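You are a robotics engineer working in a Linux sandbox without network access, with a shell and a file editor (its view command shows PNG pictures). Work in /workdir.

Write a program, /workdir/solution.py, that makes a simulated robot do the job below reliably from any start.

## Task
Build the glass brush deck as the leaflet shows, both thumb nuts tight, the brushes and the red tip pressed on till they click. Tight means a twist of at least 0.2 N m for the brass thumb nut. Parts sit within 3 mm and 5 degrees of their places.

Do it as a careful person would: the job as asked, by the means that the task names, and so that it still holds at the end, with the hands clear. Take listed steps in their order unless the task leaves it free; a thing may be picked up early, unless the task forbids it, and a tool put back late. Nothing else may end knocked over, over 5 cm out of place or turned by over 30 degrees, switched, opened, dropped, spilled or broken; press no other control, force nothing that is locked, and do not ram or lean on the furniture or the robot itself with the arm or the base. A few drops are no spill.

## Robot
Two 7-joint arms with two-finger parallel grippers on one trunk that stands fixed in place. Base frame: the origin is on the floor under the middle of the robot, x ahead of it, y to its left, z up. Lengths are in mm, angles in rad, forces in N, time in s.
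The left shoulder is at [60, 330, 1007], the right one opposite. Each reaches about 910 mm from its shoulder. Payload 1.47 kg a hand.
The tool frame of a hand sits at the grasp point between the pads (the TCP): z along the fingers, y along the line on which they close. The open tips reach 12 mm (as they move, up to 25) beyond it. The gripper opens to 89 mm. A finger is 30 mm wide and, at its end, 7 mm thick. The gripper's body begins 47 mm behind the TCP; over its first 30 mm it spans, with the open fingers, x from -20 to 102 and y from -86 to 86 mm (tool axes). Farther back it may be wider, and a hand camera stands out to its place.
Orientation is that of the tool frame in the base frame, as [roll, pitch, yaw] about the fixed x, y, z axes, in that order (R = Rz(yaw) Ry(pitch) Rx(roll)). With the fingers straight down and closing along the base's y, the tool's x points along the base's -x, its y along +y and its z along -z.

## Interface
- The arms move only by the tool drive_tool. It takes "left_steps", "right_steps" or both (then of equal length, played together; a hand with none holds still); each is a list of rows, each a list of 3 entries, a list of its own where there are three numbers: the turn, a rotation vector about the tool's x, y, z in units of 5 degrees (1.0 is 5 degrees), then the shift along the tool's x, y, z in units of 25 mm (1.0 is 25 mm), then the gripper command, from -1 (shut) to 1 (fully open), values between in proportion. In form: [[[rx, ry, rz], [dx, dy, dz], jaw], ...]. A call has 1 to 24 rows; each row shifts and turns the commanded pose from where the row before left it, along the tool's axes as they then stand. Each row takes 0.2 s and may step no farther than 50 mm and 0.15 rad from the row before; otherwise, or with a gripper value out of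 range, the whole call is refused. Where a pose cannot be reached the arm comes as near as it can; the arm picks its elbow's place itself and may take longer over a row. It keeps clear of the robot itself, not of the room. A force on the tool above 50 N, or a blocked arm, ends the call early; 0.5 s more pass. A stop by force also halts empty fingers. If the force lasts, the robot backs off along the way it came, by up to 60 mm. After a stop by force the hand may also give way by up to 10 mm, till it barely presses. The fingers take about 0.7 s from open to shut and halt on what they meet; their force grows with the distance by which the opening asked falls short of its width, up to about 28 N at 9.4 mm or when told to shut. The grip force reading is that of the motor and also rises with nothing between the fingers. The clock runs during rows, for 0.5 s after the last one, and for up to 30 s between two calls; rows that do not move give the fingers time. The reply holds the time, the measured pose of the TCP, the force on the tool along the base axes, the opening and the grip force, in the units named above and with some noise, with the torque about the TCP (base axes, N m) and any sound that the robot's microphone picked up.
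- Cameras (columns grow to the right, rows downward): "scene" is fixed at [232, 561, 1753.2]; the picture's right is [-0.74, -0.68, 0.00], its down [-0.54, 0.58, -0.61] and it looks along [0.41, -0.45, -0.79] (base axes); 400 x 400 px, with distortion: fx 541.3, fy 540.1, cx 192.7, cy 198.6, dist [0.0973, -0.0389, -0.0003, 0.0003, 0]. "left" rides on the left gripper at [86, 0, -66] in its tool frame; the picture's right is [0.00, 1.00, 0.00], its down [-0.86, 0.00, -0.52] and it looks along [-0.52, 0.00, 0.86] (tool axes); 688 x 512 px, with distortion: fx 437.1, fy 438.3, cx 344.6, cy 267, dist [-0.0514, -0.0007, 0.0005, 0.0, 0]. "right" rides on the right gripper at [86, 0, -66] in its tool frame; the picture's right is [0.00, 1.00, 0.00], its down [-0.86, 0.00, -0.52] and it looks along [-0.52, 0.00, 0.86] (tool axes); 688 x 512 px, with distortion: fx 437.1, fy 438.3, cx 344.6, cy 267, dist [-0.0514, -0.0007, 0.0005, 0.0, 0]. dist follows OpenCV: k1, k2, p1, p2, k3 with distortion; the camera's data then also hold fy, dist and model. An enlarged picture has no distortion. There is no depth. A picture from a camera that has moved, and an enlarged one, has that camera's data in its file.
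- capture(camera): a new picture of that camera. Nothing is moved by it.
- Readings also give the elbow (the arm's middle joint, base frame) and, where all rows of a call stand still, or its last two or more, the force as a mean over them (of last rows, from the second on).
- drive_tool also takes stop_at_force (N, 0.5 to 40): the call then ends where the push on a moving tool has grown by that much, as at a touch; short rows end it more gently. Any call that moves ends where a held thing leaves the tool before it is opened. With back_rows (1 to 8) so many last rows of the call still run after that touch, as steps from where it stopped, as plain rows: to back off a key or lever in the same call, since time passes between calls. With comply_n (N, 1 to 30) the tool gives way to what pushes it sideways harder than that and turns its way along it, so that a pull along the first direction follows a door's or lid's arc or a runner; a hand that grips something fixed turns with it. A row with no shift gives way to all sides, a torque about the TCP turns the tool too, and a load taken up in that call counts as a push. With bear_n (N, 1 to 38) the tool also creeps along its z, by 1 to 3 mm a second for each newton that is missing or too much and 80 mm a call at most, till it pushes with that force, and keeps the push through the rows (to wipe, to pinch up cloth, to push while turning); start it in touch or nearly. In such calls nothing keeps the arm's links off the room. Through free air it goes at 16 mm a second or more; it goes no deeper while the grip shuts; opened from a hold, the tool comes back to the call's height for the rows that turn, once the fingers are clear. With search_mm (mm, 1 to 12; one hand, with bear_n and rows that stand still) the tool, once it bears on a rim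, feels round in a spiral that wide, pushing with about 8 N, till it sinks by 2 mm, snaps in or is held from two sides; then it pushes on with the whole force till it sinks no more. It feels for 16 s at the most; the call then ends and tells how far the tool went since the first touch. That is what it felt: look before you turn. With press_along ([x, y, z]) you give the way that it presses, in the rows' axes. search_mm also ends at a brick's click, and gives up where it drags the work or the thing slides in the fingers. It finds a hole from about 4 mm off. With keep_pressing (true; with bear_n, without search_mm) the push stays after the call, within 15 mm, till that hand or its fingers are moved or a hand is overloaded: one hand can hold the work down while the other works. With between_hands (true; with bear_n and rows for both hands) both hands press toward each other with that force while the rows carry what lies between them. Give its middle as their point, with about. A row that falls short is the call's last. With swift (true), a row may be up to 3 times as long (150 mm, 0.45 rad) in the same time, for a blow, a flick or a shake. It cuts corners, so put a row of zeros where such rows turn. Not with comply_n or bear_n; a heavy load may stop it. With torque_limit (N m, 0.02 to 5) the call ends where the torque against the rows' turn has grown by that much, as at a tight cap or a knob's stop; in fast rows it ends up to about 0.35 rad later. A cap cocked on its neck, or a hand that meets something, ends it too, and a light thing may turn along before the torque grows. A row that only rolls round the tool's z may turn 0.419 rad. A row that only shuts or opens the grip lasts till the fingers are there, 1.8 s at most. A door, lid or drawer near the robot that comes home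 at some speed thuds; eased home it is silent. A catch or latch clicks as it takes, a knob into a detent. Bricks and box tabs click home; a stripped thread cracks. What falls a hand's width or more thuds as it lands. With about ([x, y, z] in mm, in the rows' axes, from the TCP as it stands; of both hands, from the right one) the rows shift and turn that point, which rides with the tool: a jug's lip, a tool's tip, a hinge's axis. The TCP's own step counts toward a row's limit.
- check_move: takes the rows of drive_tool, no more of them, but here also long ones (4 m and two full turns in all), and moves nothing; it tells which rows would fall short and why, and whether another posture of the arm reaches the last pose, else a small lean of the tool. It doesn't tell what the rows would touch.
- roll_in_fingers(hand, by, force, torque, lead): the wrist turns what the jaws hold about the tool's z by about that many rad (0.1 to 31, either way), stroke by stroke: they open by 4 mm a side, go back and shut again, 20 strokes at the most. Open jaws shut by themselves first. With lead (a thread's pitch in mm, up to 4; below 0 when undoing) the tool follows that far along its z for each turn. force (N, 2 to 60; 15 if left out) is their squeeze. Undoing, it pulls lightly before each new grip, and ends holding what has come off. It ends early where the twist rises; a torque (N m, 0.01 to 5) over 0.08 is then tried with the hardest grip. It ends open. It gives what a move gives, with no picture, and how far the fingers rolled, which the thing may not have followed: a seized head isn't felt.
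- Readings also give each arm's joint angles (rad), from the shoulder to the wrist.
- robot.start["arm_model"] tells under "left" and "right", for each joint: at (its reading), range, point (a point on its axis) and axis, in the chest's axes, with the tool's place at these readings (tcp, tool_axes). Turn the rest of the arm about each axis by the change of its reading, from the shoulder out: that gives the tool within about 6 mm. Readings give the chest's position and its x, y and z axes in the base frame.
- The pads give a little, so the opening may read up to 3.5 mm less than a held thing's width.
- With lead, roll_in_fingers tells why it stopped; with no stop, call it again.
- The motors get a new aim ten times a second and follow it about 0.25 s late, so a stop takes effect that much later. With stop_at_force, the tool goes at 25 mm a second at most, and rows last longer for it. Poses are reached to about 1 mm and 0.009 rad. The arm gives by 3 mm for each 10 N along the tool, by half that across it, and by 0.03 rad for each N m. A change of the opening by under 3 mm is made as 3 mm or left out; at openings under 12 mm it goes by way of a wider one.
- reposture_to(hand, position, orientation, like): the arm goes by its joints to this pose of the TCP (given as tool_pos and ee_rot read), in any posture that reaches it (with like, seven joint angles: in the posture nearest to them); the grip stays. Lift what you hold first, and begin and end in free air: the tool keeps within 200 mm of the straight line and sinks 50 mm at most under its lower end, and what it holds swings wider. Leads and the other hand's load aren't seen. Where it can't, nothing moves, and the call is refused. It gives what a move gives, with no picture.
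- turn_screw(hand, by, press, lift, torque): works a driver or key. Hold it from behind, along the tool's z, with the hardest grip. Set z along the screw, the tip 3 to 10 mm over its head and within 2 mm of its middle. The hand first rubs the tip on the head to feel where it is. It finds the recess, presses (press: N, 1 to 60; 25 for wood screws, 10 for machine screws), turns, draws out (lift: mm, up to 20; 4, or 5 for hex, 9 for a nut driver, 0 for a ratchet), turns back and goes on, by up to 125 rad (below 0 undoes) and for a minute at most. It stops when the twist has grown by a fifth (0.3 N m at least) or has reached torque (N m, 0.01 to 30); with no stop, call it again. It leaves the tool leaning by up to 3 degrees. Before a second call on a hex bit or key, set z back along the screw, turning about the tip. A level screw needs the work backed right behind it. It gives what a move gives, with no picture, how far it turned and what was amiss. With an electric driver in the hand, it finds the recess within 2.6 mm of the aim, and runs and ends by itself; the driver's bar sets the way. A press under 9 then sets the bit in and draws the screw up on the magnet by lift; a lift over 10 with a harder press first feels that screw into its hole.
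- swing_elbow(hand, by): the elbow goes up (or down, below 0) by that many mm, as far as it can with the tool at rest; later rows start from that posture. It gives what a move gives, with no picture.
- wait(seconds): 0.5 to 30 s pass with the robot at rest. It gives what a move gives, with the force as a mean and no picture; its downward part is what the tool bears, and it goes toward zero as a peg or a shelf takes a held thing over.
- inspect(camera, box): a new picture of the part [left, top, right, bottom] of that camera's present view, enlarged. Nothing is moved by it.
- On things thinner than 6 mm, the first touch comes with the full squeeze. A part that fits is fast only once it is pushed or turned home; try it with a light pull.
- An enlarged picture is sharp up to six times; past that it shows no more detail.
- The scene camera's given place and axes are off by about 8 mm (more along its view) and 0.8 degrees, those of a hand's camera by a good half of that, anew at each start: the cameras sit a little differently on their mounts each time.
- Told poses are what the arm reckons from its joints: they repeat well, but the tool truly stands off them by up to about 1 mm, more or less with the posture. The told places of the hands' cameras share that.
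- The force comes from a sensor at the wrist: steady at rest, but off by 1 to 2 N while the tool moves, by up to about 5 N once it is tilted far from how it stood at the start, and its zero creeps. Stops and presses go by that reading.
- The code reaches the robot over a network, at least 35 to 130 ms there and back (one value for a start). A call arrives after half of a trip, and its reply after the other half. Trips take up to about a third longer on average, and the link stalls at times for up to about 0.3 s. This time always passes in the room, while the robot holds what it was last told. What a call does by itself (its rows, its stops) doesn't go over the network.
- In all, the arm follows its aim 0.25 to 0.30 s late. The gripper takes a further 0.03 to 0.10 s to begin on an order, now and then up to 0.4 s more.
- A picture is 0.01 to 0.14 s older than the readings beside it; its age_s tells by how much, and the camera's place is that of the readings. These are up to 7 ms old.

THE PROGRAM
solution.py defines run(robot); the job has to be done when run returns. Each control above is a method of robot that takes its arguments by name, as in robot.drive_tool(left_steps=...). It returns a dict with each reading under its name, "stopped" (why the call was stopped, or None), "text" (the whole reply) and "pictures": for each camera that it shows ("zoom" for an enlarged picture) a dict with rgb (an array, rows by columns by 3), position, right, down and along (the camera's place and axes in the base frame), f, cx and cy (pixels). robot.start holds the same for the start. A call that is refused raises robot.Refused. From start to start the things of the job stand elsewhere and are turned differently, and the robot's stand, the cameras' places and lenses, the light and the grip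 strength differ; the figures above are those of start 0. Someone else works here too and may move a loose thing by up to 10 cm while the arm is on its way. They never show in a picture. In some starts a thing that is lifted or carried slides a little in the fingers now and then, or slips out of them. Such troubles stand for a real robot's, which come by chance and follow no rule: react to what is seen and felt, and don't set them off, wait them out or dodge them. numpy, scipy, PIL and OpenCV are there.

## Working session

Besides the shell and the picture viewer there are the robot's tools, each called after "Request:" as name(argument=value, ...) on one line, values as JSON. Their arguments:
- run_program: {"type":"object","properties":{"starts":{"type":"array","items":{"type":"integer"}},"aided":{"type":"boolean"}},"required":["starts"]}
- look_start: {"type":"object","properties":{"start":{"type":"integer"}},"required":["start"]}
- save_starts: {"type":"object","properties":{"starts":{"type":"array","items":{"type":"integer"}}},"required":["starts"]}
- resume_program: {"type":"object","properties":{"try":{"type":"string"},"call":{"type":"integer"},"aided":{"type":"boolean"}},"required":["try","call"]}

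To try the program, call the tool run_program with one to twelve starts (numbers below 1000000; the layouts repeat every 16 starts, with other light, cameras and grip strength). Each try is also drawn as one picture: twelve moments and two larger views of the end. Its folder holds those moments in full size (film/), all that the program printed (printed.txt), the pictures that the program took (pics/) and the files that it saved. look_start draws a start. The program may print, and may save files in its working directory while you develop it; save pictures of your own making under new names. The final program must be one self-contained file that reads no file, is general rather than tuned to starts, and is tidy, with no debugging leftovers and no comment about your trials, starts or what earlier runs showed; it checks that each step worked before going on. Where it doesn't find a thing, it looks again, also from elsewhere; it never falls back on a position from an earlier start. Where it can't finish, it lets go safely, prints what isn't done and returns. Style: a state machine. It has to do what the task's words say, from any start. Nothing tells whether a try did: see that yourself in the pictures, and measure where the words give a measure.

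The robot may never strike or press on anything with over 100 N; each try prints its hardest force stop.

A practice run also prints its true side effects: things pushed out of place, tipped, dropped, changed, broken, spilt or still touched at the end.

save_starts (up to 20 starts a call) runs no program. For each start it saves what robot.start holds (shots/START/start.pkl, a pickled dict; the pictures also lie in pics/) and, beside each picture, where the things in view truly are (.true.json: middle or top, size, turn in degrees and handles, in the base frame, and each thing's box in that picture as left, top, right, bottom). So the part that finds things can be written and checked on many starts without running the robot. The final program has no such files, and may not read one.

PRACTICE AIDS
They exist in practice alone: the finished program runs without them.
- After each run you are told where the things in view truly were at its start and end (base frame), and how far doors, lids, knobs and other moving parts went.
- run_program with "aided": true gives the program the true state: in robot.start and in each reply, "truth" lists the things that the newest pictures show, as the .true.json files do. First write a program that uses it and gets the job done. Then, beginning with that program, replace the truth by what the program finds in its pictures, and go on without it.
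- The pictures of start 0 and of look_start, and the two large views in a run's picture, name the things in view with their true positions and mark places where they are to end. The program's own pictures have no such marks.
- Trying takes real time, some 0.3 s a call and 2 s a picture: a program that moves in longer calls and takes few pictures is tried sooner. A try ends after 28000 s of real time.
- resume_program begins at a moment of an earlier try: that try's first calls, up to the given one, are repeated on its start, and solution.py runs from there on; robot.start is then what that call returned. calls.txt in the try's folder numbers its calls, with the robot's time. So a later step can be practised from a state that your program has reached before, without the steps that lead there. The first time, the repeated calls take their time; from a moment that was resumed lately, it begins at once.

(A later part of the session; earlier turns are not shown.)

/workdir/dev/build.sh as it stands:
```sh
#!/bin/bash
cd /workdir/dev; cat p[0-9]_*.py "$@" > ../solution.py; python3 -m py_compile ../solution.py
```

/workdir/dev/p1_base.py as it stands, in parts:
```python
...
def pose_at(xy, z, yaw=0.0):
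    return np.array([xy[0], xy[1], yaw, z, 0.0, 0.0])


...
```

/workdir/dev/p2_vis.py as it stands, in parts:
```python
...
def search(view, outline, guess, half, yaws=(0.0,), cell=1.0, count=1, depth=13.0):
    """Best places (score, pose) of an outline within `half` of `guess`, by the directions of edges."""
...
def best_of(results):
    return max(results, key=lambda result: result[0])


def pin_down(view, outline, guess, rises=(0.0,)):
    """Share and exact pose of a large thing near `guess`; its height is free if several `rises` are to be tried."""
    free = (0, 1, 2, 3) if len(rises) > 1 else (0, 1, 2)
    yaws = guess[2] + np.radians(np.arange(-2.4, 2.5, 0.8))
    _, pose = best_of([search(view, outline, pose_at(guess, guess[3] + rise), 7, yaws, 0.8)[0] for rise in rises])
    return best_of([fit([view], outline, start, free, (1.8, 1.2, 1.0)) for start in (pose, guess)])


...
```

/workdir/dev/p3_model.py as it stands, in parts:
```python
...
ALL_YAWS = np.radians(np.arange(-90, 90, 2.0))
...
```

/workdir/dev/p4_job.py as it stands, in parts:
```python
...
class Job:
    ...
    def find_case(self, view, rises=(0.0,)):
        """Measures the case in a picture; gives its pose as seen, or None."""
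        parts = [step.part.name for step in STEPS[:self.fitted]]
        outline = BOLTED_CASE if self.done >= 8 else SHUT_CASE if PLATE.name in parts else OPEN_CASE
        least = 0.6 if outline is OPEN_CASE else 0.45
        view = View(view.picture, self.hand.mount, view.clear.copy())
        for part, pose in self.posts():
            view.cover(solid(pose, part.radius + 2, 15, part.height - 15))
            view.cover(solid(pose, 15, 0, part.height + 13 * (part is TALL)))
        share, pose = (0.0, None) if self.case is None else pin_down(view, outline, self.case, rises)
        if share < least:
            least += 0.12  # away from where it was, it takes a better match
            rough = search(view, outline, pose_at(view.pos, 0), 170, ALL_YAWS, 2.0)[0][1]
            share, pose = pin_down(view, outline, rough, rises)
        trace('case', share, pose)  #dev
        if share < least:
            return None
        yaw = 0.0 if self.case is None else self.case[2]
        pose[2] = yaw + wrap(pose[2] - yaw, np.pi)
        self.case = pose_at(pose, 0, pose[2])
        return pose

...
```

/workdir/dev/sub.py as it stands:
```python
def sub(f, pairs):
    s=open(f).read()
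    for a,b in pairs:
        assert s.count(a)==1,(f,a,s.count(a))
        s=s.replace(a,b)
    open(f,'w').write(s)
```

View /workdir/runs/071_start80/film.png

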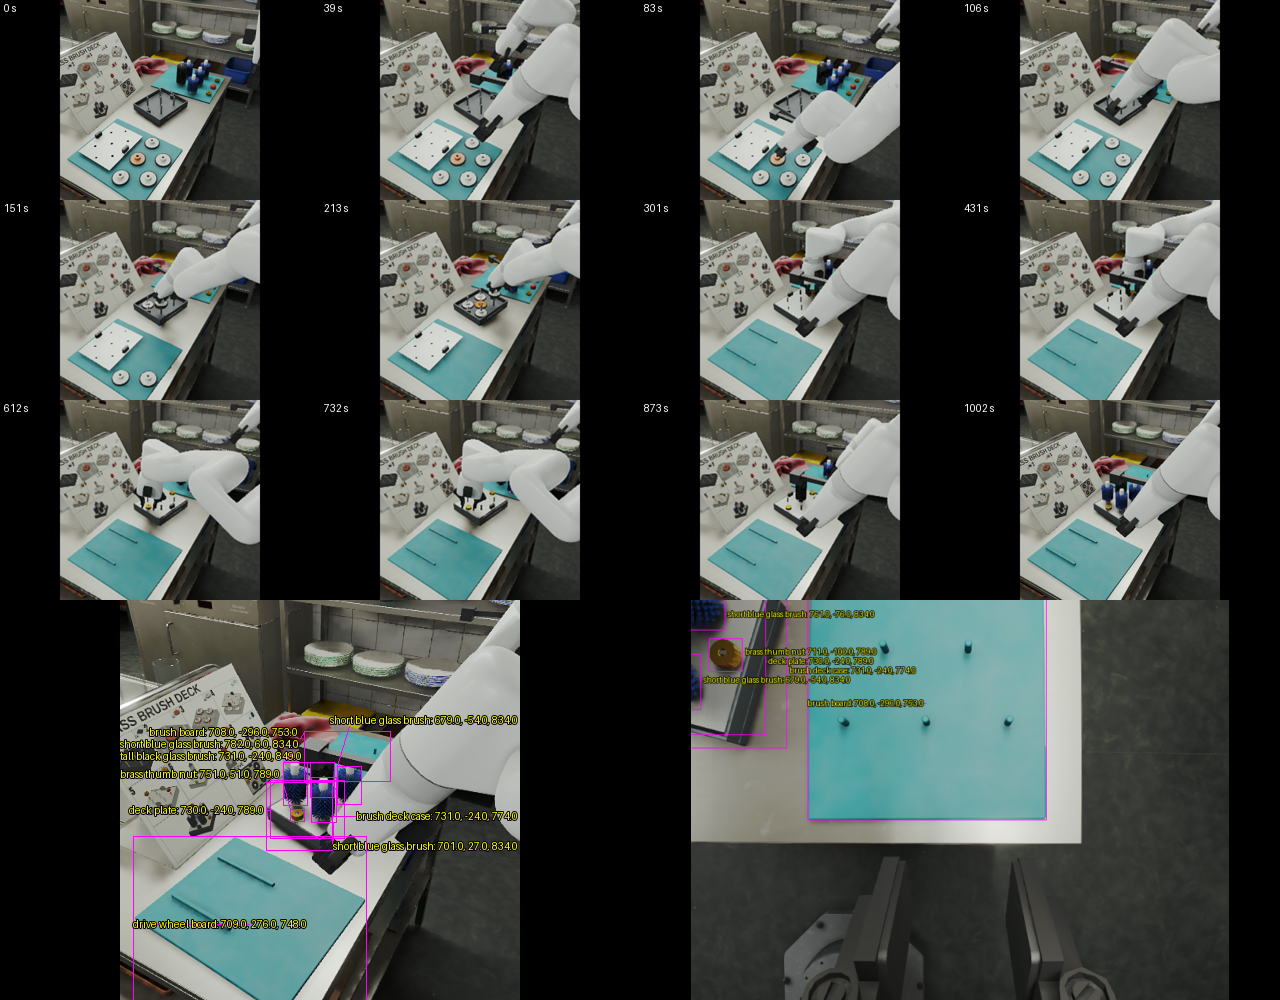

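```bash
cd /workdir/dev && python3 - <<'E'
from sub import sub
sub('p4_job.py',[("""            rough = search(view, outline, pose_at(view.pos, 0), 170, ALL_YAWS, 2.0)[0][1]
            share, pose = pin_down(view, outline, rough, rises)
""","""            roughs = [search(view, outline, pose_at(view.pos, rise), 170, ALL_YAWS, 2.0)[0] for rise in rises[::4]]
            share, pose = pin_down(view, outline, best_of(roughs)[1], rises)
""")])
E
(OMP_NUM_THREADS=1 timeout 560 python3 t34.py 2 2.0 > /tmp/a.txt 2>&1 &  OMP_NUM_THREADS=1 timeout 560 python3 t34.py 1 1.5 > /tmp/b.txt 2>&1; wait); cat /tmp/a.txt /tmp/b.txt
```

```text
071_start76 left ok 0.95 [ 6. -3.  5.  1.  2. 17.] [-0.  0.  0.] 19.8
070_start57 right ok 0.92 [-16.  -8.   7.  -8.   4.   9.] [ 6. -2. -4.] 23.0
070_start59 left ok 0.95 [  8.  -5.  -0. -10.   5.   3.] [ 3. -4.  2.] 24.5
070_start61 left ok 0.97 [-1.  0. -7. -2.  1. -8.] [ 2. -6.  9.] 17.9
070_start63 left ok 0.98 [-23.  21.  24.   7.  -3.   1.] [-9.  5.  2.] 24.7
070_start65 right ok 0.97 [ 2. -2.  3.  6. -4. 23.] [ -1.   5. -14.] 20.4
070_start67 right ok 1.0 [  5.  -2. -18.  -2.   4.  -2.] [-5. -6. -7.] 14.5
071_start69 right ok 0.93 [ 17. -23.  25.  -6.  -6.  16.] [  7.   6. -17.] 39.2
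071_start71 left ok 0.96 [ -2. -10.  -4. -10. -11.  -2.] [ 6. 14.  3.] 33.7
071_start73 right ok 0.95 [ 14. -12.  -1.   3.  -1.  -4.] [-1. -1.  8.] 15.8
071_start75 left ok 0.96 [ 14.  19.  34. -13.  -4. -18.] [ 7.  0. 18.] 36.0
071_start77 right ok 0.96 [  8. -10.  -1.  12.   4. -18.] [-8. -5. 21.] 24.4
071_start79 right ok 0.99 [ -0. -15.  -7.   7.  -7.   2.] [-4.  5. -1.] 16.0
071_start76 left ok 0.95 [ 6. -3.  5.  1.  2. 17.] [-0.  0.  0.] 15.2
070_start58 left ok 0.99 [-15.   3.  -8.  -3.  -5.   5.] [ 0.  2. -7.] 15.0
070_start60 right ok 0.99 [ 0. -3. -5. -2. -2. 12.] [ 0. -1. -7.] 16.6
070_start62 right ok 0.98 [ 3. 15. -7. -6. 17. 21.] [  5. -12. -17.] 30.6
070_start64 left ok 0.91 [ 12.  11.   2.  -1. -13.   9.] [  1.  10. -10.] 26.4
070_start66 left ok 0.99 [-12.  -3.  -1.   1.   0.   0.] [-2. -7.  2.] 17.3
070_start68 right ok 0.97 [-6. 12.  7.  2. -1.  5.] [-0. -4. -1.] 15.6
071_start70 right ok 0.98 [  1.   1. -17.  -2.  -3.  15.] [ 4.  1. -7.] 21.5
071_start72 right ok 0.97 [ -5.   3. -11.   7.  -4.   7.] [-5.  4. -0.] 20.5
071_start74 left ok 0.99 [ 4.  3. -1. 11.  5. -1.] [-4. -5.  2.] 28.9
071_start76 left ok 0.95 [ 6. -3.  5.  1.  2. 17.] [-0.  0.  0.] 20.3
071_start78 left ok 0.96 [  6.  14.  -1.  -3. -10.   3.] [ 1.  4. -3.] 28.4
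071_start80 right ok 0.98 [ -0.   9. -10.  -0.   7.  15.] [  1.  -7. -11.] 24.7
```

```bash
cd /workdir/dev && cat > t35.py <<'E'
import glob,re,collections,numpy as np
names=['orange']+['white']*4+['plate']+['nut']*2+['tall','tip']+['blue']*4
D=collections.defaultdict(list)
for f in sorted(glob.glob('/workdir/runs/07*/log.txt')+glob.glob('/workdir/runs/058*/log.txt')+glob.glob('/workdir/runs/035*/log.txt')):
    run=f.split('/')[3][-2:]; bad=None
    for l in open(f):
        m=re.match(r'\d+ #\d+ \[(\d+)(\w+)\] (.*)',l)
        if not m or int(m[1])>13: continue
        if 'SETBACK' in l: bad=m[1]
        if bad==m[1]: continue
        p=names[int(m[1])]; r=m[3]; w=re.sub(r'[\[\]]',' ',r).split()
        if r.startswith('picked'): D['picked '+p].append((float(w[1]),run))
        elif r.startswith('hover'):
            if float(w[1])>0: D['hover '+p].append((float(w[1]),run)); D['hoveroff'].append((np.hypot(float(w[2]),float(w[3])),run))
        elif r.startswith('in hand'): D['inhand '+p].append((float(w[2]),run)); D['width '+p].append((float(w[-1]),run))
        elif r.startswith('case') and m[2]!='prepare': D['case '+m[2]+' '+p].append((float(w[1]),run))
        elif r.startswith('tight'): D['rounds'].append((float(w[2]),run))
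        elif r.startswith('press') and 'snap' in r: D['press '+p].append((float(w[1]),run))
        elif r.startswith('in place') and m[2]=='tighten': D['nut z'].append((float(w[5]),run)); D['nut share'].append((float(w[2]),run))
        elif r.startswith('in place'): D['placez '+p].append((float(w[5]),run)); D['placeoff '+p].append((np.hypot(float(w[3]),float(w[4])),run))
for k,v in sorted(D.items()):
    v.sort(); print(k,len(v),'|',' '.join(f'{a:.2f}@{b}' for a,b in v[:3]),'| med %.2f |'%v[len(v)//2][0],' '.join(f'{a:.2f}' for a,b in v[-2:]))
E
python3 t35.py; for f in ../runs/07*/log.txt; do grep 'prepare\] survey' $f | tail -1 | grep -o '[a-z]*\[' | grep -v '^\[' | sort | uniq -c | tr -d ' \n['; echo; done | sort | uniq -c
```

```text
case carry blue 150 | 0.48@72 0.52@72 0.54@46 | med 0.72 | 0.97 0.97
case carry nut 74 | 0.49@55 0.50@52 0.51@71 | med 0.67 | 0.89 0.89
case carry orange 39 | 0.87@60 0.89@75 0.92@57 | med 0.98 | 1.00 1.00
case carry tall 38 | 0.54@72 0.58@58 0.60@65 | med 0.69 | 0.88 0.89
case carry tip 37 | 0.55@72 0.58@65 0.60@58 | med 0.70 | 0.87 0.88
case carry white 152 | 0.71@54 0.73@43 0.81@63 | med 0.96 | 0.99 1.00
case release nut 71 | 0.53@64 0.53@73 0.56@71 | med 0.65 | 0.81 0.83
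case release orange 40 | 0.88@50 0.90@52 0.92@68 | med 0.97 | 0.99 0.99
case release plate 38 | 0.53@78 0.61@49 0.61@79 | med 0.66 | 0.80 0.83
case release white 151 | 0.78@78 0.84@43 0.84@48 | med 0.97 | 1.00 1.00
case tighten nut 142 | 0.52@64 0.55@52 0.56@39 | med 0.64 | 0.81 0.81
hover blue 151 | 0.86@61 0.89@54 0.89@57 | med 0.96 | 1.00 1.00
hover nut 76 | 0.88@72 0.88@80 0.90@46 | med 0.98 | 1.00 1.00
hover orange 41 | 0.12@72 0.56@49 0.93@40 | med 1.00 | 1.00 1.00
hover plate 40 | 0.62@47 0.73@72 0.82@73 | med 0.90 | 0.95 0.96
hover tall 38 | 0.75@63 0.79@44 0.86@72 | med 0.96 | 1.00 1.00
hover tip 37 | 0.69@47 0.69@72 0.72@40 | med 0.75 | 0.84 0.84
hover white 159 | 0.10@51 0.12@57 0.93@40 | med 1.00 | 1.00 1.00
hoveroff 542 | 0.01@79 0.02@66 0.03@52 | med 0.34 | 1.88 2.08
inhand blue 301 | 0.87@49 0.88@49 0.90@49 | med 1.00 | 1.00 1.00
inhand nut 149 | 0.64@58 0.65@68 0.67@45 | med 0.92 | 1.00 1.00
inhand orange 79 | 0.62@49 0.64@49 0.81@52 | med 0.95 | 1.00 1.00
inhand plate 78 | 0.73@64 0.74@46 0.74@53 | med 0.83 | 0.96 0.96
inhand tall 76 | 0.81@49 0.88@49 0.94@55 | med 1.00 | 1.00 1.00
inhand tip 74 | 0.66@49 0.74@46 0.81@72 | med 0.97 | 1.00 1.00
inhand white 308 | 0.62@49 0.82@41 0.85@40 | med 0.97 | 1.00 1.00
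nut share 71 | 0.96@47 0.96@50 0.96@55 | med 1.00 | 1.00 1.00
nut z 71 | -8.47@50 -7.99@78 -7.88@58 | med -7.03 | -5.98 -5.66
picked blue 151 | 0.76@45 0.93@60 0.94@50 | med 0.97 | 1.00 1.00
picked nut 78 | 0.95@55 0.95@73 0.96@50 | med 0.98 | 1.00 1.00
picked orange 41 | 0.58@49 0.81@47 0.89@50 | med 0.94 | 0.95 0.96
picked plate 40 | 0.78@66 0.80@47 0.89@56 | med 0.94 | 0.95 0.95
picked tall 38 | 0.79@70 0.97@50 0.97@72 | med 1.00 | 1.00 1.00
picked tip 38 | 0.70@40 0.70@47 0.80@46 | med 0.92 | 0.98 0.98
picked white 163 | 0.60@70 0.64@63 0.72@41 | med 0.93 | 0.95 0.95
placeoff nut 71 | 0.13@57 0.14@39 0.14@61 | med 0.83 | 2.34 2.39
placeoff orange 40 | 0.22@42 0.23@52 0.29@71 | med 0.49 | 0.68 0.72
placeoff plate 38 | 0.06@42 0.10@49 0.20@66 | med 0.64 | 1.15 1.21
placeoff white 151 | 0.15@61 0.16@80 0.17@48 | med 0.47 | 0.71 0.72
placez nut 71 | -1.92@73 -1.92@80 -1.91@58 | med -1.01 | 0.15 0.27
placez orange 40 | -0.08@53 -0.08@74 -0.06@66 | med 0.24 | 0.92 1.02
placez plate 38 | -0.09@54 -0.08@46 0.01@58 | med 0.46 | 1.73 1.83
placez white 151 | 0.04@70 0.14@74 0.21@72 | med 0.65 | 1.41 1.50
press blue 150 | 16.00@39 16.00@50 16.00@62 | med 24.00 | 24.00 24.00
press tall 38 | 24.00@39 24.00@40 24.00@42 | med 24.00 | 24.00 24.00
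press tip 37 | 16.00@39 16.00@40 16.00@42 | med 16.00 | 24.00 24.00
rounds 71 | 14.00@39 14.00@39 14.00@40 | med 14.00 | 16.00 16.00
width blue 301 | 16.70@67 16.70@67 16.80@65 | med 17.60 | 17.80 17.80
width nut 149 | 24.80@59 24.80@59 25.20@40 | med 26.60 | 27.00 27.00
width orange 79 | 21.40@39 21.40@39 21.50@66 | med 22.00 | 22.10 22.10
width plate 78 | 27.90@51 27.90@51 27.90@55 | med 28.00 | 28.10 28.10
width tall 76 | 17.00@77 17.00@77 17.10@54 | med 17.50 | 17.80 17.80
width tip 74 | 27.50@51 27.50@51 27.50@67 | med 28.00 | 28.10 28.10
width white 308 | 20.90@50 20.90@50 21.10@39 | med 21.70 | 22.10 22.10
      1 
     22 1black4blue1deck1orange1red2thumb4white
      1 2black4blue1deck1orange1red2thumb4white
```

```bash
cd /workdir/dev && mkdir -p old/v8 && cp p[0-9]_*.py old/v8/ && ./build.sh x_dev.py
```

```text
(no output)
```

Request:
run_program(starts=[76,81,82,83,84,85,86,87,88,89,90,91])

```text
start 76: the program ran to its end; ended at 1009 s after 485 calls; force stops 0; side effects: none; picture: runs/072_start76/film.png
truly, at the start (base frame, mm): brush deck case middle [691.0, -36.0, 774.0], turned -85.0 degrees; orange drive wheel middle [658.0, 283.0, 758.0], turned -90.0 degrees; white drive wheel middle [659.0, 372.0, 758.0], turned -90.0 degrees; white drive wheel middle [657.0, 194.0, 758.0], turned -90.0 degrees; white drive wheel middle [581.0, 328.0, 758.0], turned -90.0 degrees; white drive wheel middle [580.0, 239.0, 758.0], turned -90.0 degrees; deck plate middle [778.0, 282.0, 767.0], turned -90.0 degrees; tall black glass brush middle [734.0, -276.0, 814.0], turned -90.0 degrees; short blue glass brush middle [654.0, -233.0, 799.0], turned -90.0 degrees; short blue glass brush middle [654.0, -321.0, 799.0], turned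 -90.0 degrees; short blue glass brush middle [653.0, -409.0, 799.0], turned -90.0 degrees; short blue glass brush middle [734.0, -366.0, 799.0], turned -90.0 degrees; red brush tip middle [574.0, -321.0, 760.0], turned -90.0 degrees; brass thumb nut middle [574.0, -251.0, 756.0], turned -90.0 degrees; brass thumb nut middle [574.0, -391.0, 756.0], turned -90.0 degrees
truly, at the end (base frame, mm): brush deck case middle [690.0, -36.0, 774.0], turned -86.0 degrees; orange drive wheel middle [690.0, -37.0, 768.0], turned -116.0 degrees; white drive wheel middle [652.0, -81.0, 768.0], turned -129.0 degrees; white drive wheel middle [729.0, 9.0, 768.0], turned -105.0 degrees; white drive wheel middle [736.0, -75.0, 768.0], turned -121.0 degrees; white drive wheel middle [645.0, 2.0, 768.0], turned -109.0 degrees; deck plate middle [691.0, -36.0, 789.0], turned -86.0 degrees; tall black glass brush middle [690.0, -36.0, 849.0], turned -70.0 degrees; short blue glass brush middle [729.0, 9.0, 834.0], turned -73.0 degrees; short blue glass brush middle [645.0, 2.0, 834.0], turned -62.0 degrees; short blue glass brush middle [651.0, -82.0, 834.0], turned -59.0 degrees; short blue glass brush middle [735.0, -75.0, 834.0], turned -45.0 degrees; red brush tip middle [690.0, -36.0, 915.0], turned -67.0 degrees; brass thumb nut middle [696.0, -114.0, 789.0], turned -111.0 degrees; brass thumb nut middle [684.0, 41.0, 789.0], turned -85.0 degrees; brush board middle [709.0, -321.0, 753.0], turned -90.0 degrees

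start 81: the program ran to its end; ended at 1067 s after 474 calls; force stops 0; side effects: none; picture: runs/072_start81/film.png
truly, at the start (base frame, mm): brush deck case middle [685.0, 16.0, 774.0], turned -73.0 degrees; orange drive wheel middle [675.0, 290.0, 758.0], turned -91.0 degrees; white drive wheel middle [677.0, 379.0, 758.0], turned -91.0 degrees; white drive wheel middle [673.0, 201.0, 758.0], turned -91.0 degrees; white drive wheel middle [599.0, 336.0, 758.0], turned -91.0 degrees; white drive wheel middle [597.0, 247.0, 758.0], turned -91.0 degrees; deck plate middle [795.0, 287.0, 767.0], turned -91.0 degrees; tall black glass brush middle [738.0, -266.0, 814.0], turned -95.0 degrees; short blue glass brush middle [662.0, -216.0, 799.0], turned -95.0 degrees; short blue glass brush middle [655.0, -304.0, 799.0], turned -95.0 degrees; short blue glass brush middle [647.0, -391.0, 799.0], turned -95.0 degrees; short blue glass brush middle [731.0, -355.0, 799.0], turned -95.0 degrees; red brush tip middle [575.0, -297.0, 760.0], turned -95.0 degrees; brass thumb nut middle [581.0, -227.0, 756.0], turned -95.0 degrees; brass thumb nut middle [569.0, -367.0, 756.0], turned -95.0 degrees
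truly, at the end (base frame, mm): brush deck case middle [684.0, 16.0, 774.0], turned -73.0 degrees; orange drive wheel middle [684.0, 16.0, 768.0], turned -114.0 degrees; white drive wheel middle [657.0, -36.0, 768.0], turned -127.0 degrees; white drive wheel middle [713.0, 69.0, 768.0], turned -101.0 degrees; white drive wheel middle [632.0, 44.0, 768.0], turned -108.0 degrees; deck plate middle [684.0, 17.0, 789.0], turned -73.0 degrees; tall black glass brush middle [684.0, 16.0, 849.0], turned -72.0 degrees; short blue glass brush middle [712.0, 69.0, 834.0], turned -74.0 degrees; short blue glass brush middle [632.0, 44.0, 834.0], turned -65.0 degrees; short blue glass brush middle [656.0, -36.0, 834.0], turned -63.0 degrees; short blue glass brush middle [736.0, -12.0, 834.0], turned -39.0 degrees; red brush tip middle [684.0, 16.0, 915.0], turned -71.0 degrees; brass thumb nut middle [707.0, -58.0, 789.0], turned -118.0 degrees; brass thumb nut middle [662.0, 91.0, 789.0], turned -89.0 degrees; brush board middle [709.0, -308.0, 753.0], turned -95.0 degrees; drive wheel board middle [725.0, 289.0, 748.0], turned -91.0 degrees

start 82: the program ran to its end; ended at 1083 s after 500 calls; force stops 0; side effects: none; picture: runs/072_start82/film.png
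truly, at the start (base frame, mm): brush deck case middle [700.0, 24.0, 774.0], turned -88.0 degrees; orange drive wheel middle [664.0, 289.0, 758.0], turned -87.0 degrees; white drive wheel middle [659.0, 378.0, 758.0], turned -87.0 degrees; white drive wheel middle [668.0, 200.0, 758.0], turned -87.0 degrees; white drive wheel middle [585.0, 330.0, 758.0], turned -87.0 degrees; white drive wheel middle [589.0, 241.0, 758.0], turned -87.0 degrees; deck plate middle [783.0, 295.0, 767.0], turned -87.0 degrees; tall black glass brush middle [731.0, -267.0, 814.0], turned -88.0 degrees; short blue glass brush middle [649.0, -227.0, 799.0], turned -88.0 degrees; short blue glass brush middle [653.0, -315.0, 799.0], turned -88.0 degrees; short blue glass brush middle [656.0, -403.0, 799.0], turned -88.0 degrees; short blue glass brush middle [734.0, -357.0, 799.0], turned -88.0 degrees; red brush tip middle [573.0, -318.0, 760.0], turned -88.0 degrees; brass thumb nut middle [570.0, -248.0, 756.0], turned -88.0 degrees; brass thumb nut middle [576.0, -388.0, 756.0], turned -88.0 degrees
truly, at the end (base frame, mm): brush deck case middle [699.0, 24.0, 774.0], turned -87.0 degrees; orange drive wheel middle [699.0, 23.0, 768.0], turned -109.0 degrees; white drive wheel middle [659.0, -20.0, 768.0], turned -122.0 degrees; white drive wheel middle [740.0, 67.0, 768.0], turned -89.0 degrees; deck plate middle [699.0, 24.0, 789.0], turned -88.0 degrees; tall black glass brush middle [699.0, 24.0, 849.0], turned -65.0 degrees; short blue glass brush middle [739.0, 67.0, 834.0], turned -71.0 degrees; short blue glass brush middle [655.0, 64.0, 834.0], turned -56.0 degrees; short blue glass brush middle [659.0, -20.0, 834.0], turned -53.0 degrees; short blue glass brush middle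 [743.0, -16.0, 834.0], turned -45.0 degrees; red brush tip middle [699.0, 24.0, 915.0], turned -60.0 degrees; brass thumb nut middle [703.0, -54.0, 789.0], turned -105.0 degrees; brass thumb nut middle [696.0, 102.0, 789.0], turned -74.0 degrees; brush board middle [708.0, -313.0, 753.0], turned -88.0 degrees; drive wheel board middle [714.0, 292.0, 748.0], turned -87.0 degrees
white wheel, carry: it is not in the jaws as it should be

start 83: the program ran to its end; ended at 1000 s after 484 calls; force stops 0; side effects: none; picture: runs/072_start83/film.png
truly, at the start (base frame, mm): brush deck case middle [693.0, -35.0, 774.0], turned -81.0 degrees; orange drive wheel middle [663.0, 280.0, 758.0], turned -96.0 degrees; white drive wheel middle [672.0, 369.0, 758.0], turned -96.0 degrees; white drive wheel middle [654.0, 192.0, 758.0], turned -96.0 degrees; white drive wheel middle [591.0, 333.0, 758.0], turned -96.0 degrees; white drive wheel middle [582.0, 244.0, 758.0], turned -96.0 degrees; deck plate middle [782.0, 268.0, 767.0], turned -96.0 degrees; tall black glass brush middle [735.0, -263.0, 814.0], turned -95.0 degrees; short blue glass brush middle [658.0, -213.0, 799.0], turned -95.0 degrees; short blue glass brush middle [651.0, -301.0, 799.0], turned -95.0 degrees; short blue glass brush middle [644.0, -389.0, 799.0], turned -95.0 degrees; short blue glass brush middle [727.0, -352.0, 799.0], turned -95.0 degrees; red brush tip middle [572.0, -295.0, 760.0], turned -95.0 degrees; brass thumb nut middle [577.0, -225.0, 756.0], turned -95.0 degrees; brass thumb nut middle [566.0, -364.0, 756.0], turned -95.0 degrees; brush board middle [706.0, -305.0, 753.0], turned -95.0 degrees
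truly, at the end (base frame, mm): brush deck case middle [692.0, -35.0, 774.0], turned -82.0 degrees; orange drive wheel middle [693.0, -35.0, 768.0], turned -123.0 degrees; white drive wheel middle [657.0, -83.0, 768.0], turned -135.0 degrees; white drive wheel middle [727.0, 12.0, 768.0], turned -107.0 degrees; white drive wheel middle [740.0, -70.0, 768.0], turned -128.0 degrees; white drive wheel middle [644.0, 0.0, 768.0], turned -116.0 degrees; deck plate middle [693.0, -36.0, 789.0], turned -81.0 degrees; tall black glass brush middle [692.0, -35.0, 849.0], turned -76.0 degrees; short blue glass brush middle [727.0, 13.0, 834.0], turned -78.0 degrees; short blue glass brush middle [644.0, 0.0, 834.0], turned -69.0 degrees; short blue glass brush middle [657.0, -83.0, 834.0], turned -66.0 degrees; short blue glass brush middle [740.0, -71.0, 834.0], turned -47.0 degrees; red brush tip middle [692.0, -35.0, 915.0], turned -75.0 degrees; brass thumb nut middle [704.0, -112.0, 789.0], turned -125.0 degrees; brass thumb nut middle [681.0, 42.0, 789.0], turned -90.0 degrees; brush board middle [706.0, -305.0, 753.0], turned -95.0 degrees

start 84: the program ran to its end; ended at 1182 s after 531 calls; force stops 0; side effects: none; picture: runs/072_start84/film.png
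truly, at the start (base frame, mm): brush deck case middle [700.0, -10.0, 774.0], turned -90.0 degrees; orange drive wheel middle [656.0, 289.0, 758.0], turned -87.0 degrees; white drive wheel middle [652.0, 378.0, 758.0], turned -87.0 degrees; white drive wheel middle [660.0, 201.0, 758.0], turned -87.0 degrees; white drive wheel middle [577.0, 330.0, 758.0], turned -87.0 degrees; white drive wheel middle [581.0, 241.0, 758.0], turned -87.0 degrees; deck plate middle [776.0, 295.0, 767.0], turned -87.0 degrees; tall black glass brush middle [730.0, -266.0, 814.0], turned -93.0 degrees; short blue glass brush middle [652.0, -218.0, 799.0], turned -93.0 degrees; short blue glass brush middle [647.0, -306.0, 799.0], turned -93.0 degrees; short blue glass brush middle [643.0, -394.0, 799.0], turned -93.0 degrees; short blue glass brush middle [725.0, -355.0, 799.0], turned -93.0 degrees; red brush tip middle [568.0, -302.0, 760.0], turned -93.0 degrees; brass thumb nut middle [571.0, -232.0, 756.0], turned -93.0 degrees; brass thumb nut middle [564.0, -372.0, 756.0], turned -93.0 degrees; drive wheel board middle [706.0, 292.0, 748.0], turned -87.0 degrees
truly, at the end (base frame, mm): brush deck case middle [700.0, -10.0, 774.0], turned -90.0 degrees; orange drive wheel middle [700.0, -10.0, 768.0], turned -99.0 degrees; white drive wheel middle [742.0, 32.0, 768.0], turned -99.0 degrees; white drive wheel middle [742.0, -52.0, 768.0], turned -119.0 degrees; white drive wheel middle [659.0, 32.0, 768.0], turned -103.0 degrees; deck plate middle [701.0, -9.0, 789.0], turned -90.0 degrees; tall black glass brush middle [700.0, -10.0, 849.0], turned -73.0 degrees; short blue glass brush middle [742.0, 32.0, 834.0], turned -76.0 degrees; short blue glass brush middle [658.0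, 32.0, 834.0], turned -64.0 degrees; short blue glass brush middle [658.0, -52.0, 834.0], turned -62.0 degrees; short blue glass brush middle [742.0, -52.0, 834.0], turned -54.0 degrees; red brush tip middle [700.0, -10.0, 915.0], turned -71.0 degrees; brass thumb nut middle [700.0, -88.0, 789.0], turned -113.0 degrees; brass thumb nut middle [700.0, 68.0, 789.0], turned -84.0 degrees; brush board middle [702.0, -309.0, 753.0], turned -93.0 degrees; drive wheel board middle [706.0, 292.0, 748.0], turned -87.0 degrees
orange wheel, insert: it is not in the jaws as it should be
white wheel, carry: it is not in the jaws as it should be

start 85: the program ran to its end; ended at 1032 s after 477 calls; force stops 0; side effects: none; picture: runs/072_start85/film.png
truly, at the start (base frame, mm): brush deck case middle [670.0, -7.0, 774.0], turned -69.0 degrees; orange drive wheel middle [669.0, 294.0, 758.0], turned -87.0 degrees; white drive wheel middle [665.0, 383.0, 758.0], turned -87.0 degrees; white drive wheel middle [673.0, 205.0, 758.0], turned -87.0 degrees; white drive wheel middle [590.0, 335.0, 758.0], turned -87.0 degrees; white drive wheel middle [594.0, 246.0, 758.0], turned -87.0 degrees; deck plate middle [789.0, 300.0, 767.0], turned -87.0 degrees; tall black glass brush middle [726.0, -266.0, 814.0], turned -86.0 degrees; short blue glass brush middle [643.0, -228.0, 799.0], turned -86.0 degrees; short blue glass brush middle [649.0, -316.0, 799.0], turned -86.0 degrees; short blue glass brush middle [654.0, -404.0, 799.0], turned -86.0 degrees; short blue glass brush middle [731.0, -356.0, 799.0], turned -86.0 degrees; red brush tip middle [569.0, -321.0, 760.0], turned -86.0 degrees; brass thumb nut middle [565.0, -251.0, 756.0], turned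 -86.0 degrees; brass thumb nut middle [573.0, -391.0, 756.0], turned -86.0 degrees
truly, at the end (base frame, mm): brush deck case middle [669.0, -7.0, 774.0], turned -69.0 degrees; orange drive wheel middle [669.0, -8.0, 768.0], turned -112.0 degrees; white drive wheel middle [646.0, -62.0, 768.0], turned -126.0 degrees; white drive wheel middle [693.0, 47.0, 768.0], turned -99.0 degrees; white drive wheel middle [615.0, 16.0, 768.0], turned -106.0 degrees; deck plate middle [669.0, -7.0, 789.0], turned -69.0 degrees; tall black glass brush middle [669.0, -7.0, 849.0], turned -64.0 degrees; short blue glass brush middle [693.0, 47.0, 834.0], turned -66.0 degrees; short blue glass brush middle [615.0, 16.0, 834.0], turned -56.0 degrees; short blue glass brush middle [646.0, -62.0, 834.0], turned -55.0 degrees; short blue glass brush middle [724.0, -31.0, 834.0], turned -70.0 degrees; red brush tip middle [669.0, -7.0, 915.0], turned -59.0 degrees; brass thumb nut middle [698.0, -80.0, 789.0], turned -104.0 degrees; brass thumb nut middle [641.0, 65.0, 789.0], turned -73.0 degrees; brush board middle [703.0, -313.0, 753.0], turned -87.0 degrees; drive wheel board middle [719.0, 296.0, 748.0], turned -87.0 degrees

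start 86: the program ran to its end; ended at 1027 s after 467 calls; force stops 0; side effects: none; picture: runs/072_start86/film.png
truly, at the start (base frame, mm): brush deck case middle [709.0, 14.0, 774.0], turned -106.0 degrees; orange drive wheel middle [659.0, 298.0, 758.0], turned -92.0 degrees; white drive wheel middle [661.0, 387.0, 758.0], turned -92.0 degrees; white drive wheel middle [656.0, 209.0, 758.0], turned -92.0 degrees; white drive wheel middle [583.0, 345.0, 758.0], turned -92.0 degrees; white drive wheel middle [580.0, 256.0, 758.0], turned -92.0 degrees; deck plate middle [779.0, 295.0, 767.0], turned -92.0 degrees; tall black glass brush middle [729.0, -254.0, 814.0], turned -93.0 degrees; short blue glass brush middle [652.0, -207.0, 799.0], turned -93.0 degrees; short blue glass brush middle [647.0, -295.0, 799.0], turned -93.0 degrees; short blue glass brush middle [643.0, -383.0, 799.0], turned -93.0 degrees; short blue glass brush middle [725.0, -344.0, 799.0], turned -93.0 degrees; red brush tip middle [567.0, -291.0, 760.0], turned -93.0 degrees; brass thumb nut middle [571.0, -221.0, 756.0], turned -93.0 degrees; brass thumb nut middle [564.0, -361.0, 756.0], turned -93.0 degrees; brush board middle [702.0, -298.0, 753.0], turned -93.0 degrees
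truly, at the end (base frame, mm): brush deck case middle [708.0, 14.0, 774.0], turned -106.0 degrees; white drive wheel middle [760.0, 42.0, 768.0], turned -101.0 degrees; deck plate middle [708.0, 14.0, 789.0], turned -106.0 degrees; tall black glass brush middle [708.0, 14.0, 849.0], turned -72.0 degrees; short blue glass brush middle [760.0, 43.0, 834.0], turned -76.0 degrees; short blue glass brush middle [679.0, 66.0, 834.0], turned -64.0 degrees; short blue glass brush middle [656.0, -15.0, 834.0], turned -60.0 degrees; short blue glass brush middle [737.0, -38.0, 834.0], turned -69.0 degrees; red brush tip middle [708.0, 14.0, 915.0], turned -71.0 degrees; brass thumb nut middle [686.0, -61.0, 789.0], turned -117.0 degrees; brass thumb nut middle [729.0, 89.0, 789.0], turned -85.0 degrees; brush board middle [702.0, -298.0, 753.0], turned -93.0 degrees; drive wheel board middle [709.0, 297.0, 748.0], turned -92.0 degrees

start 87: the program ran to its end; ended at 1026 s after 492 calls; force stops 0; side effects: none; picture: runs/072_start87/film.png
truly, at the start (base frame, mm): brush deck case middle [704.0, -23.0, 774.0], turned -93.0 degrees; orange drive wheel middle [669.0, 289.0, 758.0], turned -87.0 degrees; white drive wheel middle [665.0, 378.0, 758.0], turned -87.0 degrees; white drive wheel middle [674.0, 200.0, 758.0], turned -87.0 degrees; white drive wheel middle [590.0, 330.0, 758.0], turned -87.0 degrees; white drive wheel middle [594.0, 241.0, 758.0], turned -87.0 degrees; deck plate middle [789.0, 295.0, 767.0], turned -87.0 degrees; tall black glass brush middle [730.0, -267.0, 814.0], turned -88.0 degrees; short blue glass brush middle [648.0, -227.0, 799.0], turned -88.0 degrees; short blue glass brush middle [652.0, -315.0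, 799.0], turned -88.0 degrees; short blue glass brush middle [655.0, -403.0, 799.0], turned -88.0 degrees; short blue glass brush middle [733.0, -357.0, 799.0], turned -88.0 degrees; red brush tip middle [572.0, -318.0, 760.0], turned -88.0 degrees; brass thumb nut middle [569.0, -248.0, 756.0], turned -88.0 degrees; brass thumb nut middle [574.0, -388.0, 756.0], turned -88.0 degrees; brush board middle [707.0, -313.0, 753.0], turned -88.0 degrees
truly, at the end (base frame, mm): brush deck case middle [703.0, -23.0, 774.0], turned -93.0 degrees; orange drive wheel middle [703.0, -23.0, 768.0], turned -112.0 degrees; white drive wheel middle [659.0, -63.0, 768.0], turned -125.0 degrees; white drive wheel middle [748.0, 17.0, 768.0], turned -99.0 degrees; white drive wheel middle [743.0, -67.0, 768.0], turned -117.0 degrees; white drive wheel middle [664.0, 21.0, 768.0], turned -104.0 degrees; deck plate middle [704.0, -23.0, 789.0], turned -93.0 degrees; tall black glass brush middle [703.0, -23.0, 849.0], turned -68.0 degrees; short blue glass brush middle [747.0, 17.0, 834.0], turned -72.0 degrees; short blue glass brush middle [663.0, 21.0, 834.0], turned -59.0 degrees; short blue glass brush middle [659.0, -63.0, 834.0], turned -56.0 degrees; short blue glass brush middle [743.0, -67.0, 834.0], turned -51.0 degrees; red brush tip middle [703.0, -23.0, 915.0], turned -63.0 degrees; brass thumb nut middle [699.0, -101.0, 789.0], turned -89.0 degrees; brass thumb nut middle [707.0, 55.0, 789.0], turned -78.0 degrees; brush board middle [707.0, -313.0, 753.0], turned -88.0 degrees

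start 88: the program ran to its end; ended at 1019 s after 467 calls; force stops 0; side effects: none; picture: runs/072_start88/film.png
truly, at the start (base frame, mm): brush deck case middle [720.0, -17.0, 774.0], turned -82.0 degrees; orange drive wheel middle [657.0, 286.0, 758.0], turned -87.0 degrees; white drive wheel middle [652.0, 375.0, 758.0], turned -87.0 degrees; white drive wheel middle [663.0, 197.0, 758.0], turned -87.0 degrees; white drive wheel middle [578.0, 326.0, 758.0], turned -87.0 degrees; white drive wheel middle [583.0, 237.0, 758.0], turned -87.0 degrees; deck plate middle [777.0, 293.0, 767.0], turned -87.0 degrees; tall black glass brush middle [736.0, -256.0, 814.0], turned -94.0 degrees; short blue glass brush middle [658.0, -208.0, 799.0], turned -94.0 degrees; short blue glass brush middle [653.0, -296.0, 799.0], turned -94.0 degrees; short blue glass brush middle [647.0, -383.0, 799.0], turned -94.0 degrees; short blue glass brush middle [730.0, -345.0, 799.0], turned -94.0 degrees; red brush tip middle [573.0, -291.0, 760.0], turned -94.0 degrees; brass thumb nut middle [578.0, -221.0, 756.0], turned -94.0 degrees; brass thumb nut middle [569.0, -360.0, 756.0], turned -94.0 degrees; drive wheel board middle [707.0, 289.0, 748.0], turned -87.0 degrees
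truly, at the end (base frame, mm): brush deck case middle [719.0, -17.0, 774.0], turned -82.0 degrees; orange drive wheel middle [719.0, -16.0, 768.0], turned -110.0 degrees; white drive wheel middle [684.0, -64.0, 768.0], turned -124.0 degrees; white drive wheel middle [755.0, 30.0, 768.0], turned -93.0 degrees; white drive wheel middle [672.0, 19.0, 768.0], turned -103.0 degrees; deck plate middle [720.0, -17.0, 789.0], turned -82.0 degrees; tall black glass brush middle [719.0, -17.0, 849.0], turned -75.0 degrees; short blue glass brush middle [755.0, 30.0, 834.0], turned -78.0 degrees; short blue glass brush middle [672.0, 19.0, 834.0], turned -68.0 degrees; short blue glass brush middle [683.0, -64.0, 834.0], turned -65.0 degrees; short blue glass brush middle [766.0, -53.0, 834.0], turned -47.0 degrees; red brush tip middle [719.0, -17.0, 915.0], turned -73.0 degrees; brass thumb nut middle [730.0, -94.0, 789.0], turned -123.0 degrees; brass thumb nut middle [708.0, 60.0, 789.0], turned -90.0 degrees; brush board middle [708.0, -299.0, 753.0], turned -94.0 degrees; drive wheel board middle [707.0, 289.0, 748.0], turned -87.0 degrees

start 89: the program ran to its end; ended at 1062 s after 481 calls; force stops 0; side effects: none; picture: runs/072_start89/film.png
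truly, at the start (base frame, mm): brush deck case middle [712.0, -47.0, 774.0], turned -96.0 degrees; orange drive wheel middle [663.0, 293.0, 758.0], turned -92.0 degrees; white drive wheel middle [666.0, 382.0, 758.0], turned -92.0 degrees; white drive wheel middle [661.0, 204.0, 758.0], turned -92.0 degrees; white drive wheel middle [588.0, 340.0, 758.0], turned -92.0 degrees; white drive wheel middle [585.0, 251.0, 758.0], turned -92.0 degrees; deck plate middle [783.0, 289.0, 767.0], turned -92.0 degrees; tall black glass brush middle [729.0, -264.0, 814.0], turned -87.0 degrees; short blue glass brush middle [647.0, -225.0, 799.0], turned -87.0 degrees; short blue glass brush middle [651.0, -313.0, 799.0], turned -87.0 degrees; short blue glass brush middle [655.0, -401.0, 799.0], turned -87.0 degrees; short blue glass brush middle [733.0, -354.0, 799.0], turned -87.0 degrees; red brush tip middle [571.0, -317.0, 760.0], turned -87.0 degrees; brass thumb nut middle [568.0, -247.0, 756.0], turned -87.0 degrees; brass thumb nut middle [574.0, -386.0, 756.0], turned -87.0 degrees; drive wheel board middle [713.0, 291.0, 748.0], turned -92.0 degrees
truly, at the end (base frame, mm): brush deck case middle [711.0, -47.0, 774.0], turned -96.0 degrees; orange drive wheel middle [712.0, -47.0, 768.0], turned -118.0 degrees; white drive wheel middle [758.0, -10.0, 768.0], turned -105.0 degrees; white drive wheel middle [749.0, -93.0, 768.0], turned -124.0 degrees; deck plate middle [712.0, -46.0, 789.0], turned -96.0 degrees; tall black glass brush middle [711.0, -47.0, 849.0], turned -70.0 degrees; short blue glass brush middle [758.0, -10.0, 834.0], turned -73.0 degrees; short blue glass brush middle [674.0, -1.0, 834.0], turned -61.0 degrees; short blue glass brush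 middle [665.0, -84.0, 834.0], turned -58.0 degrees; short blue glass brush middle [749.0, -93.0, 834.0], turned -53.0 degrees; red brush tip middle [711.0, -47.0, 915.0], turned -65.0 degrees; brass thumb nut middle [703.0, -124.0, 789.0], turned -105.0 degrees; brass thumb nut middle [720.0, 31.0, 789.0], turned -78.0 degrees; brush board middle [706.0, -310.0, 753.0], turned -87.0 degrees; drive wheel board middle [713.0, 291.0, 748.0], turned -92.0 degrees

start 90: the program ran to its end; ended at 1248 s after 593 calls; force stops 0; side effects: none; picture: runs/072_start90/film.png
truly, at the start (base frame, mm): brush deck case middle [725.0, -14.0, 774.0], turned -83.0 degrees; orange drive wheel middle [660.0, 295.0, 758.0], turned -93.0 degrees; white drive wheel middle [665.0, 384.0, 758.0], turned -93.0 degrees; white drive wheel middle [655.0, 206.0, 758.0], turned -93.0 degrees; white drive wheel middle [586.0, 344.0, 758.0], turned -93.0 degrees; white drive wheel middle [581.0, 255.0, 758.0], turned -93.0 degrees; deck plate middle [780.0, 288.0, 767.0], turned -93.0 degrees; tall black glass brush middle [724.0, -250.0, 814.0], turned -89.0 degrees; short blue glass brush middle [643.0, -208.0, 799.0], turned -89.0 degrees; short blue glass brush middle [644.0, -296.0, 799.0], turned -89.0 degrees; short blue glass brush middle [645.0, -384.0, 799.0], turned -89.0 degrees; short blue glass brush middle [725.0, -340.0, 799.0], turned -89.0 degrees; red brush tip middle [564.0, -297.0, 760.0], turned -89.0 degrees; brass thumb nut middle [563.0, -227.0, 756.0], turned -89.0 degrees; brass thumb nut middle [565.0, -367.0, 756.0], turned -89.0 degrees; brush board middle [699.0, -295.0, 753.0], turned -89.0 degrees
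truly, at the end (base frame, mm): brush deck case middle [722.0, -15.0, 774.0], turned -84.0 degrees; white drive wheel middle [685.0, -62.0, 768.0], turned -136.0 degrees; deck plate middle [723.0, -15.0, 789.0], turned -84.0 degrees; tall black glass brush middle [722.0, -15.0, 849.0], turned -71.0 degrees; short blue glass brush middle [759.0, 31.0, 834.0], turned -74.0 degrees; short blue glass brush middle [676.0, 22.0, 834.0], turned -63.0 degrees; short blue glass brush middle [684.0, -61.0, 834.0], turned -60.0 degrees; short blue glass brush middle [768.0, -53.0, 834.0], turned -45.0 degrees; red brush tip middle [722.0, -15.0, 915.0], turned -49.0 degrees; brass thumb nut middle [730.0, -93.0, 789.0], turned -126.0 degrees; brass thumb nut middle [714.0, 62.0, 789.0], turned -85.0 degrees; brush board middle [699.0, -295.0, 753.0], turned -89.0 degrees; drive wheel board middle [710.0, 292.0, 748.0], turned -93.0 degrees
deck plate, carry: it is not in the jaws as it should be
red tip, grasp: it is no longer where it was seen
red tip, carry: it found no way there; nothing moved

start 91: the program ran to its end; ended at 1012 s after 468 calls; force stops 0; side effects: none; picture: runs/072_start91/film.png
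truly, at the start (base frame, mm): brush deck case middle [686.0, -16.0, 774.0], turned -122.0 degrees; orange drive wheel middle [660.0, 293.0, 758.0], turned -88.0 degrees; white drive wheel middle [656.0, 382.0, 758.0], turned -88.0 degrees; white drive wheel middle [664.0, 204.0, 758.0], turned -88.0 degrees; white drive wheel middle [581.0, 334.0, 758.0], turned -88.0 degrees; white drive wheel middle [585.0, 245.0, 758.0], turned -88.0 degrees; deck plate middle [780.0, 298.0, 767.0], turned -88.0 degrees; tall black glass brush middle [723.0, -271.0, 814.0], turned -91.0 degrees; short blue glass brush middle [644.0, -227.0, 799.0], turned -91.0 degrees; short blue glass brush middle [643.0, -315.0, 799.0], turned -91.0 degrees; short blue glass brush middle [641.0, -403.0, 799.0], turned -91.0 degrees; short blue glass brush middle [722.0, -361.0, 799.0], turned -91.0 degrees; red brush tip middle [563.0, -313.0, 760.0], turned -91.0 degrees; brass thumb nut middle [564.0, -243.0, 756.0], turned -91.0 degrees; brass thumb nut middle [562.0, -383.0, 756.0], turned -91.0 degrees; drive wheel board middle [710.0, 295.0, 748.0], turned -88.0 degrees
truly, at the end (base frame, mm): brush deck case middle [685.0, -16.0, 774.0], turned -122.0 degrees; orange drive wheel middle [685.0, -16.0, 768.0], turned -112.0 degrees; white drive wheel middle [743.0, -3.0, 768.0], turned -100.0 degrees; white drive wheel middle [671.0, 42.0, 768.0], turned -103.0 degrees; deck plate middle [685.0, -15.0, 789.0], turned -122.0 degrees; tall black glass brush middle [685.0, -16.0, 849.0], turned -70.0 degrees; short blue glass brush middle [743.0, -3.0, 834.0], turned -76.0 degrees; short blue glass brush middle [672.0, 42.0, 834.0], turned -73.0 degrees; short blue glass brush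 middle [627.0, -29.0, 834.0], turned -55.0 degrees; short blue glass brush middle [698.0, -74.0, 834.0], turned -66.0 degrees; red brush tip middle [685.0, -16.0, 915.0], turned -67.0 degrees; brass thumb nut middle [644.0, -82.0, 789.0], turned -111.0 degrees; brass thumb nut middle [726.0, 50.0, 789.0], turned -81.0 degrees; brush board middle [698.0, -316.0, 753.0], turned -91.0 degrees; drive wheel board middle [710.0, 295.0, 748.0], turned -88.0 degrees
truly, parts that move: brown carton back bottom flap turns from 90 (shut) to 0 (open) degrees: 0 at the start, 0 to 0 on the way, 0 at the end
```

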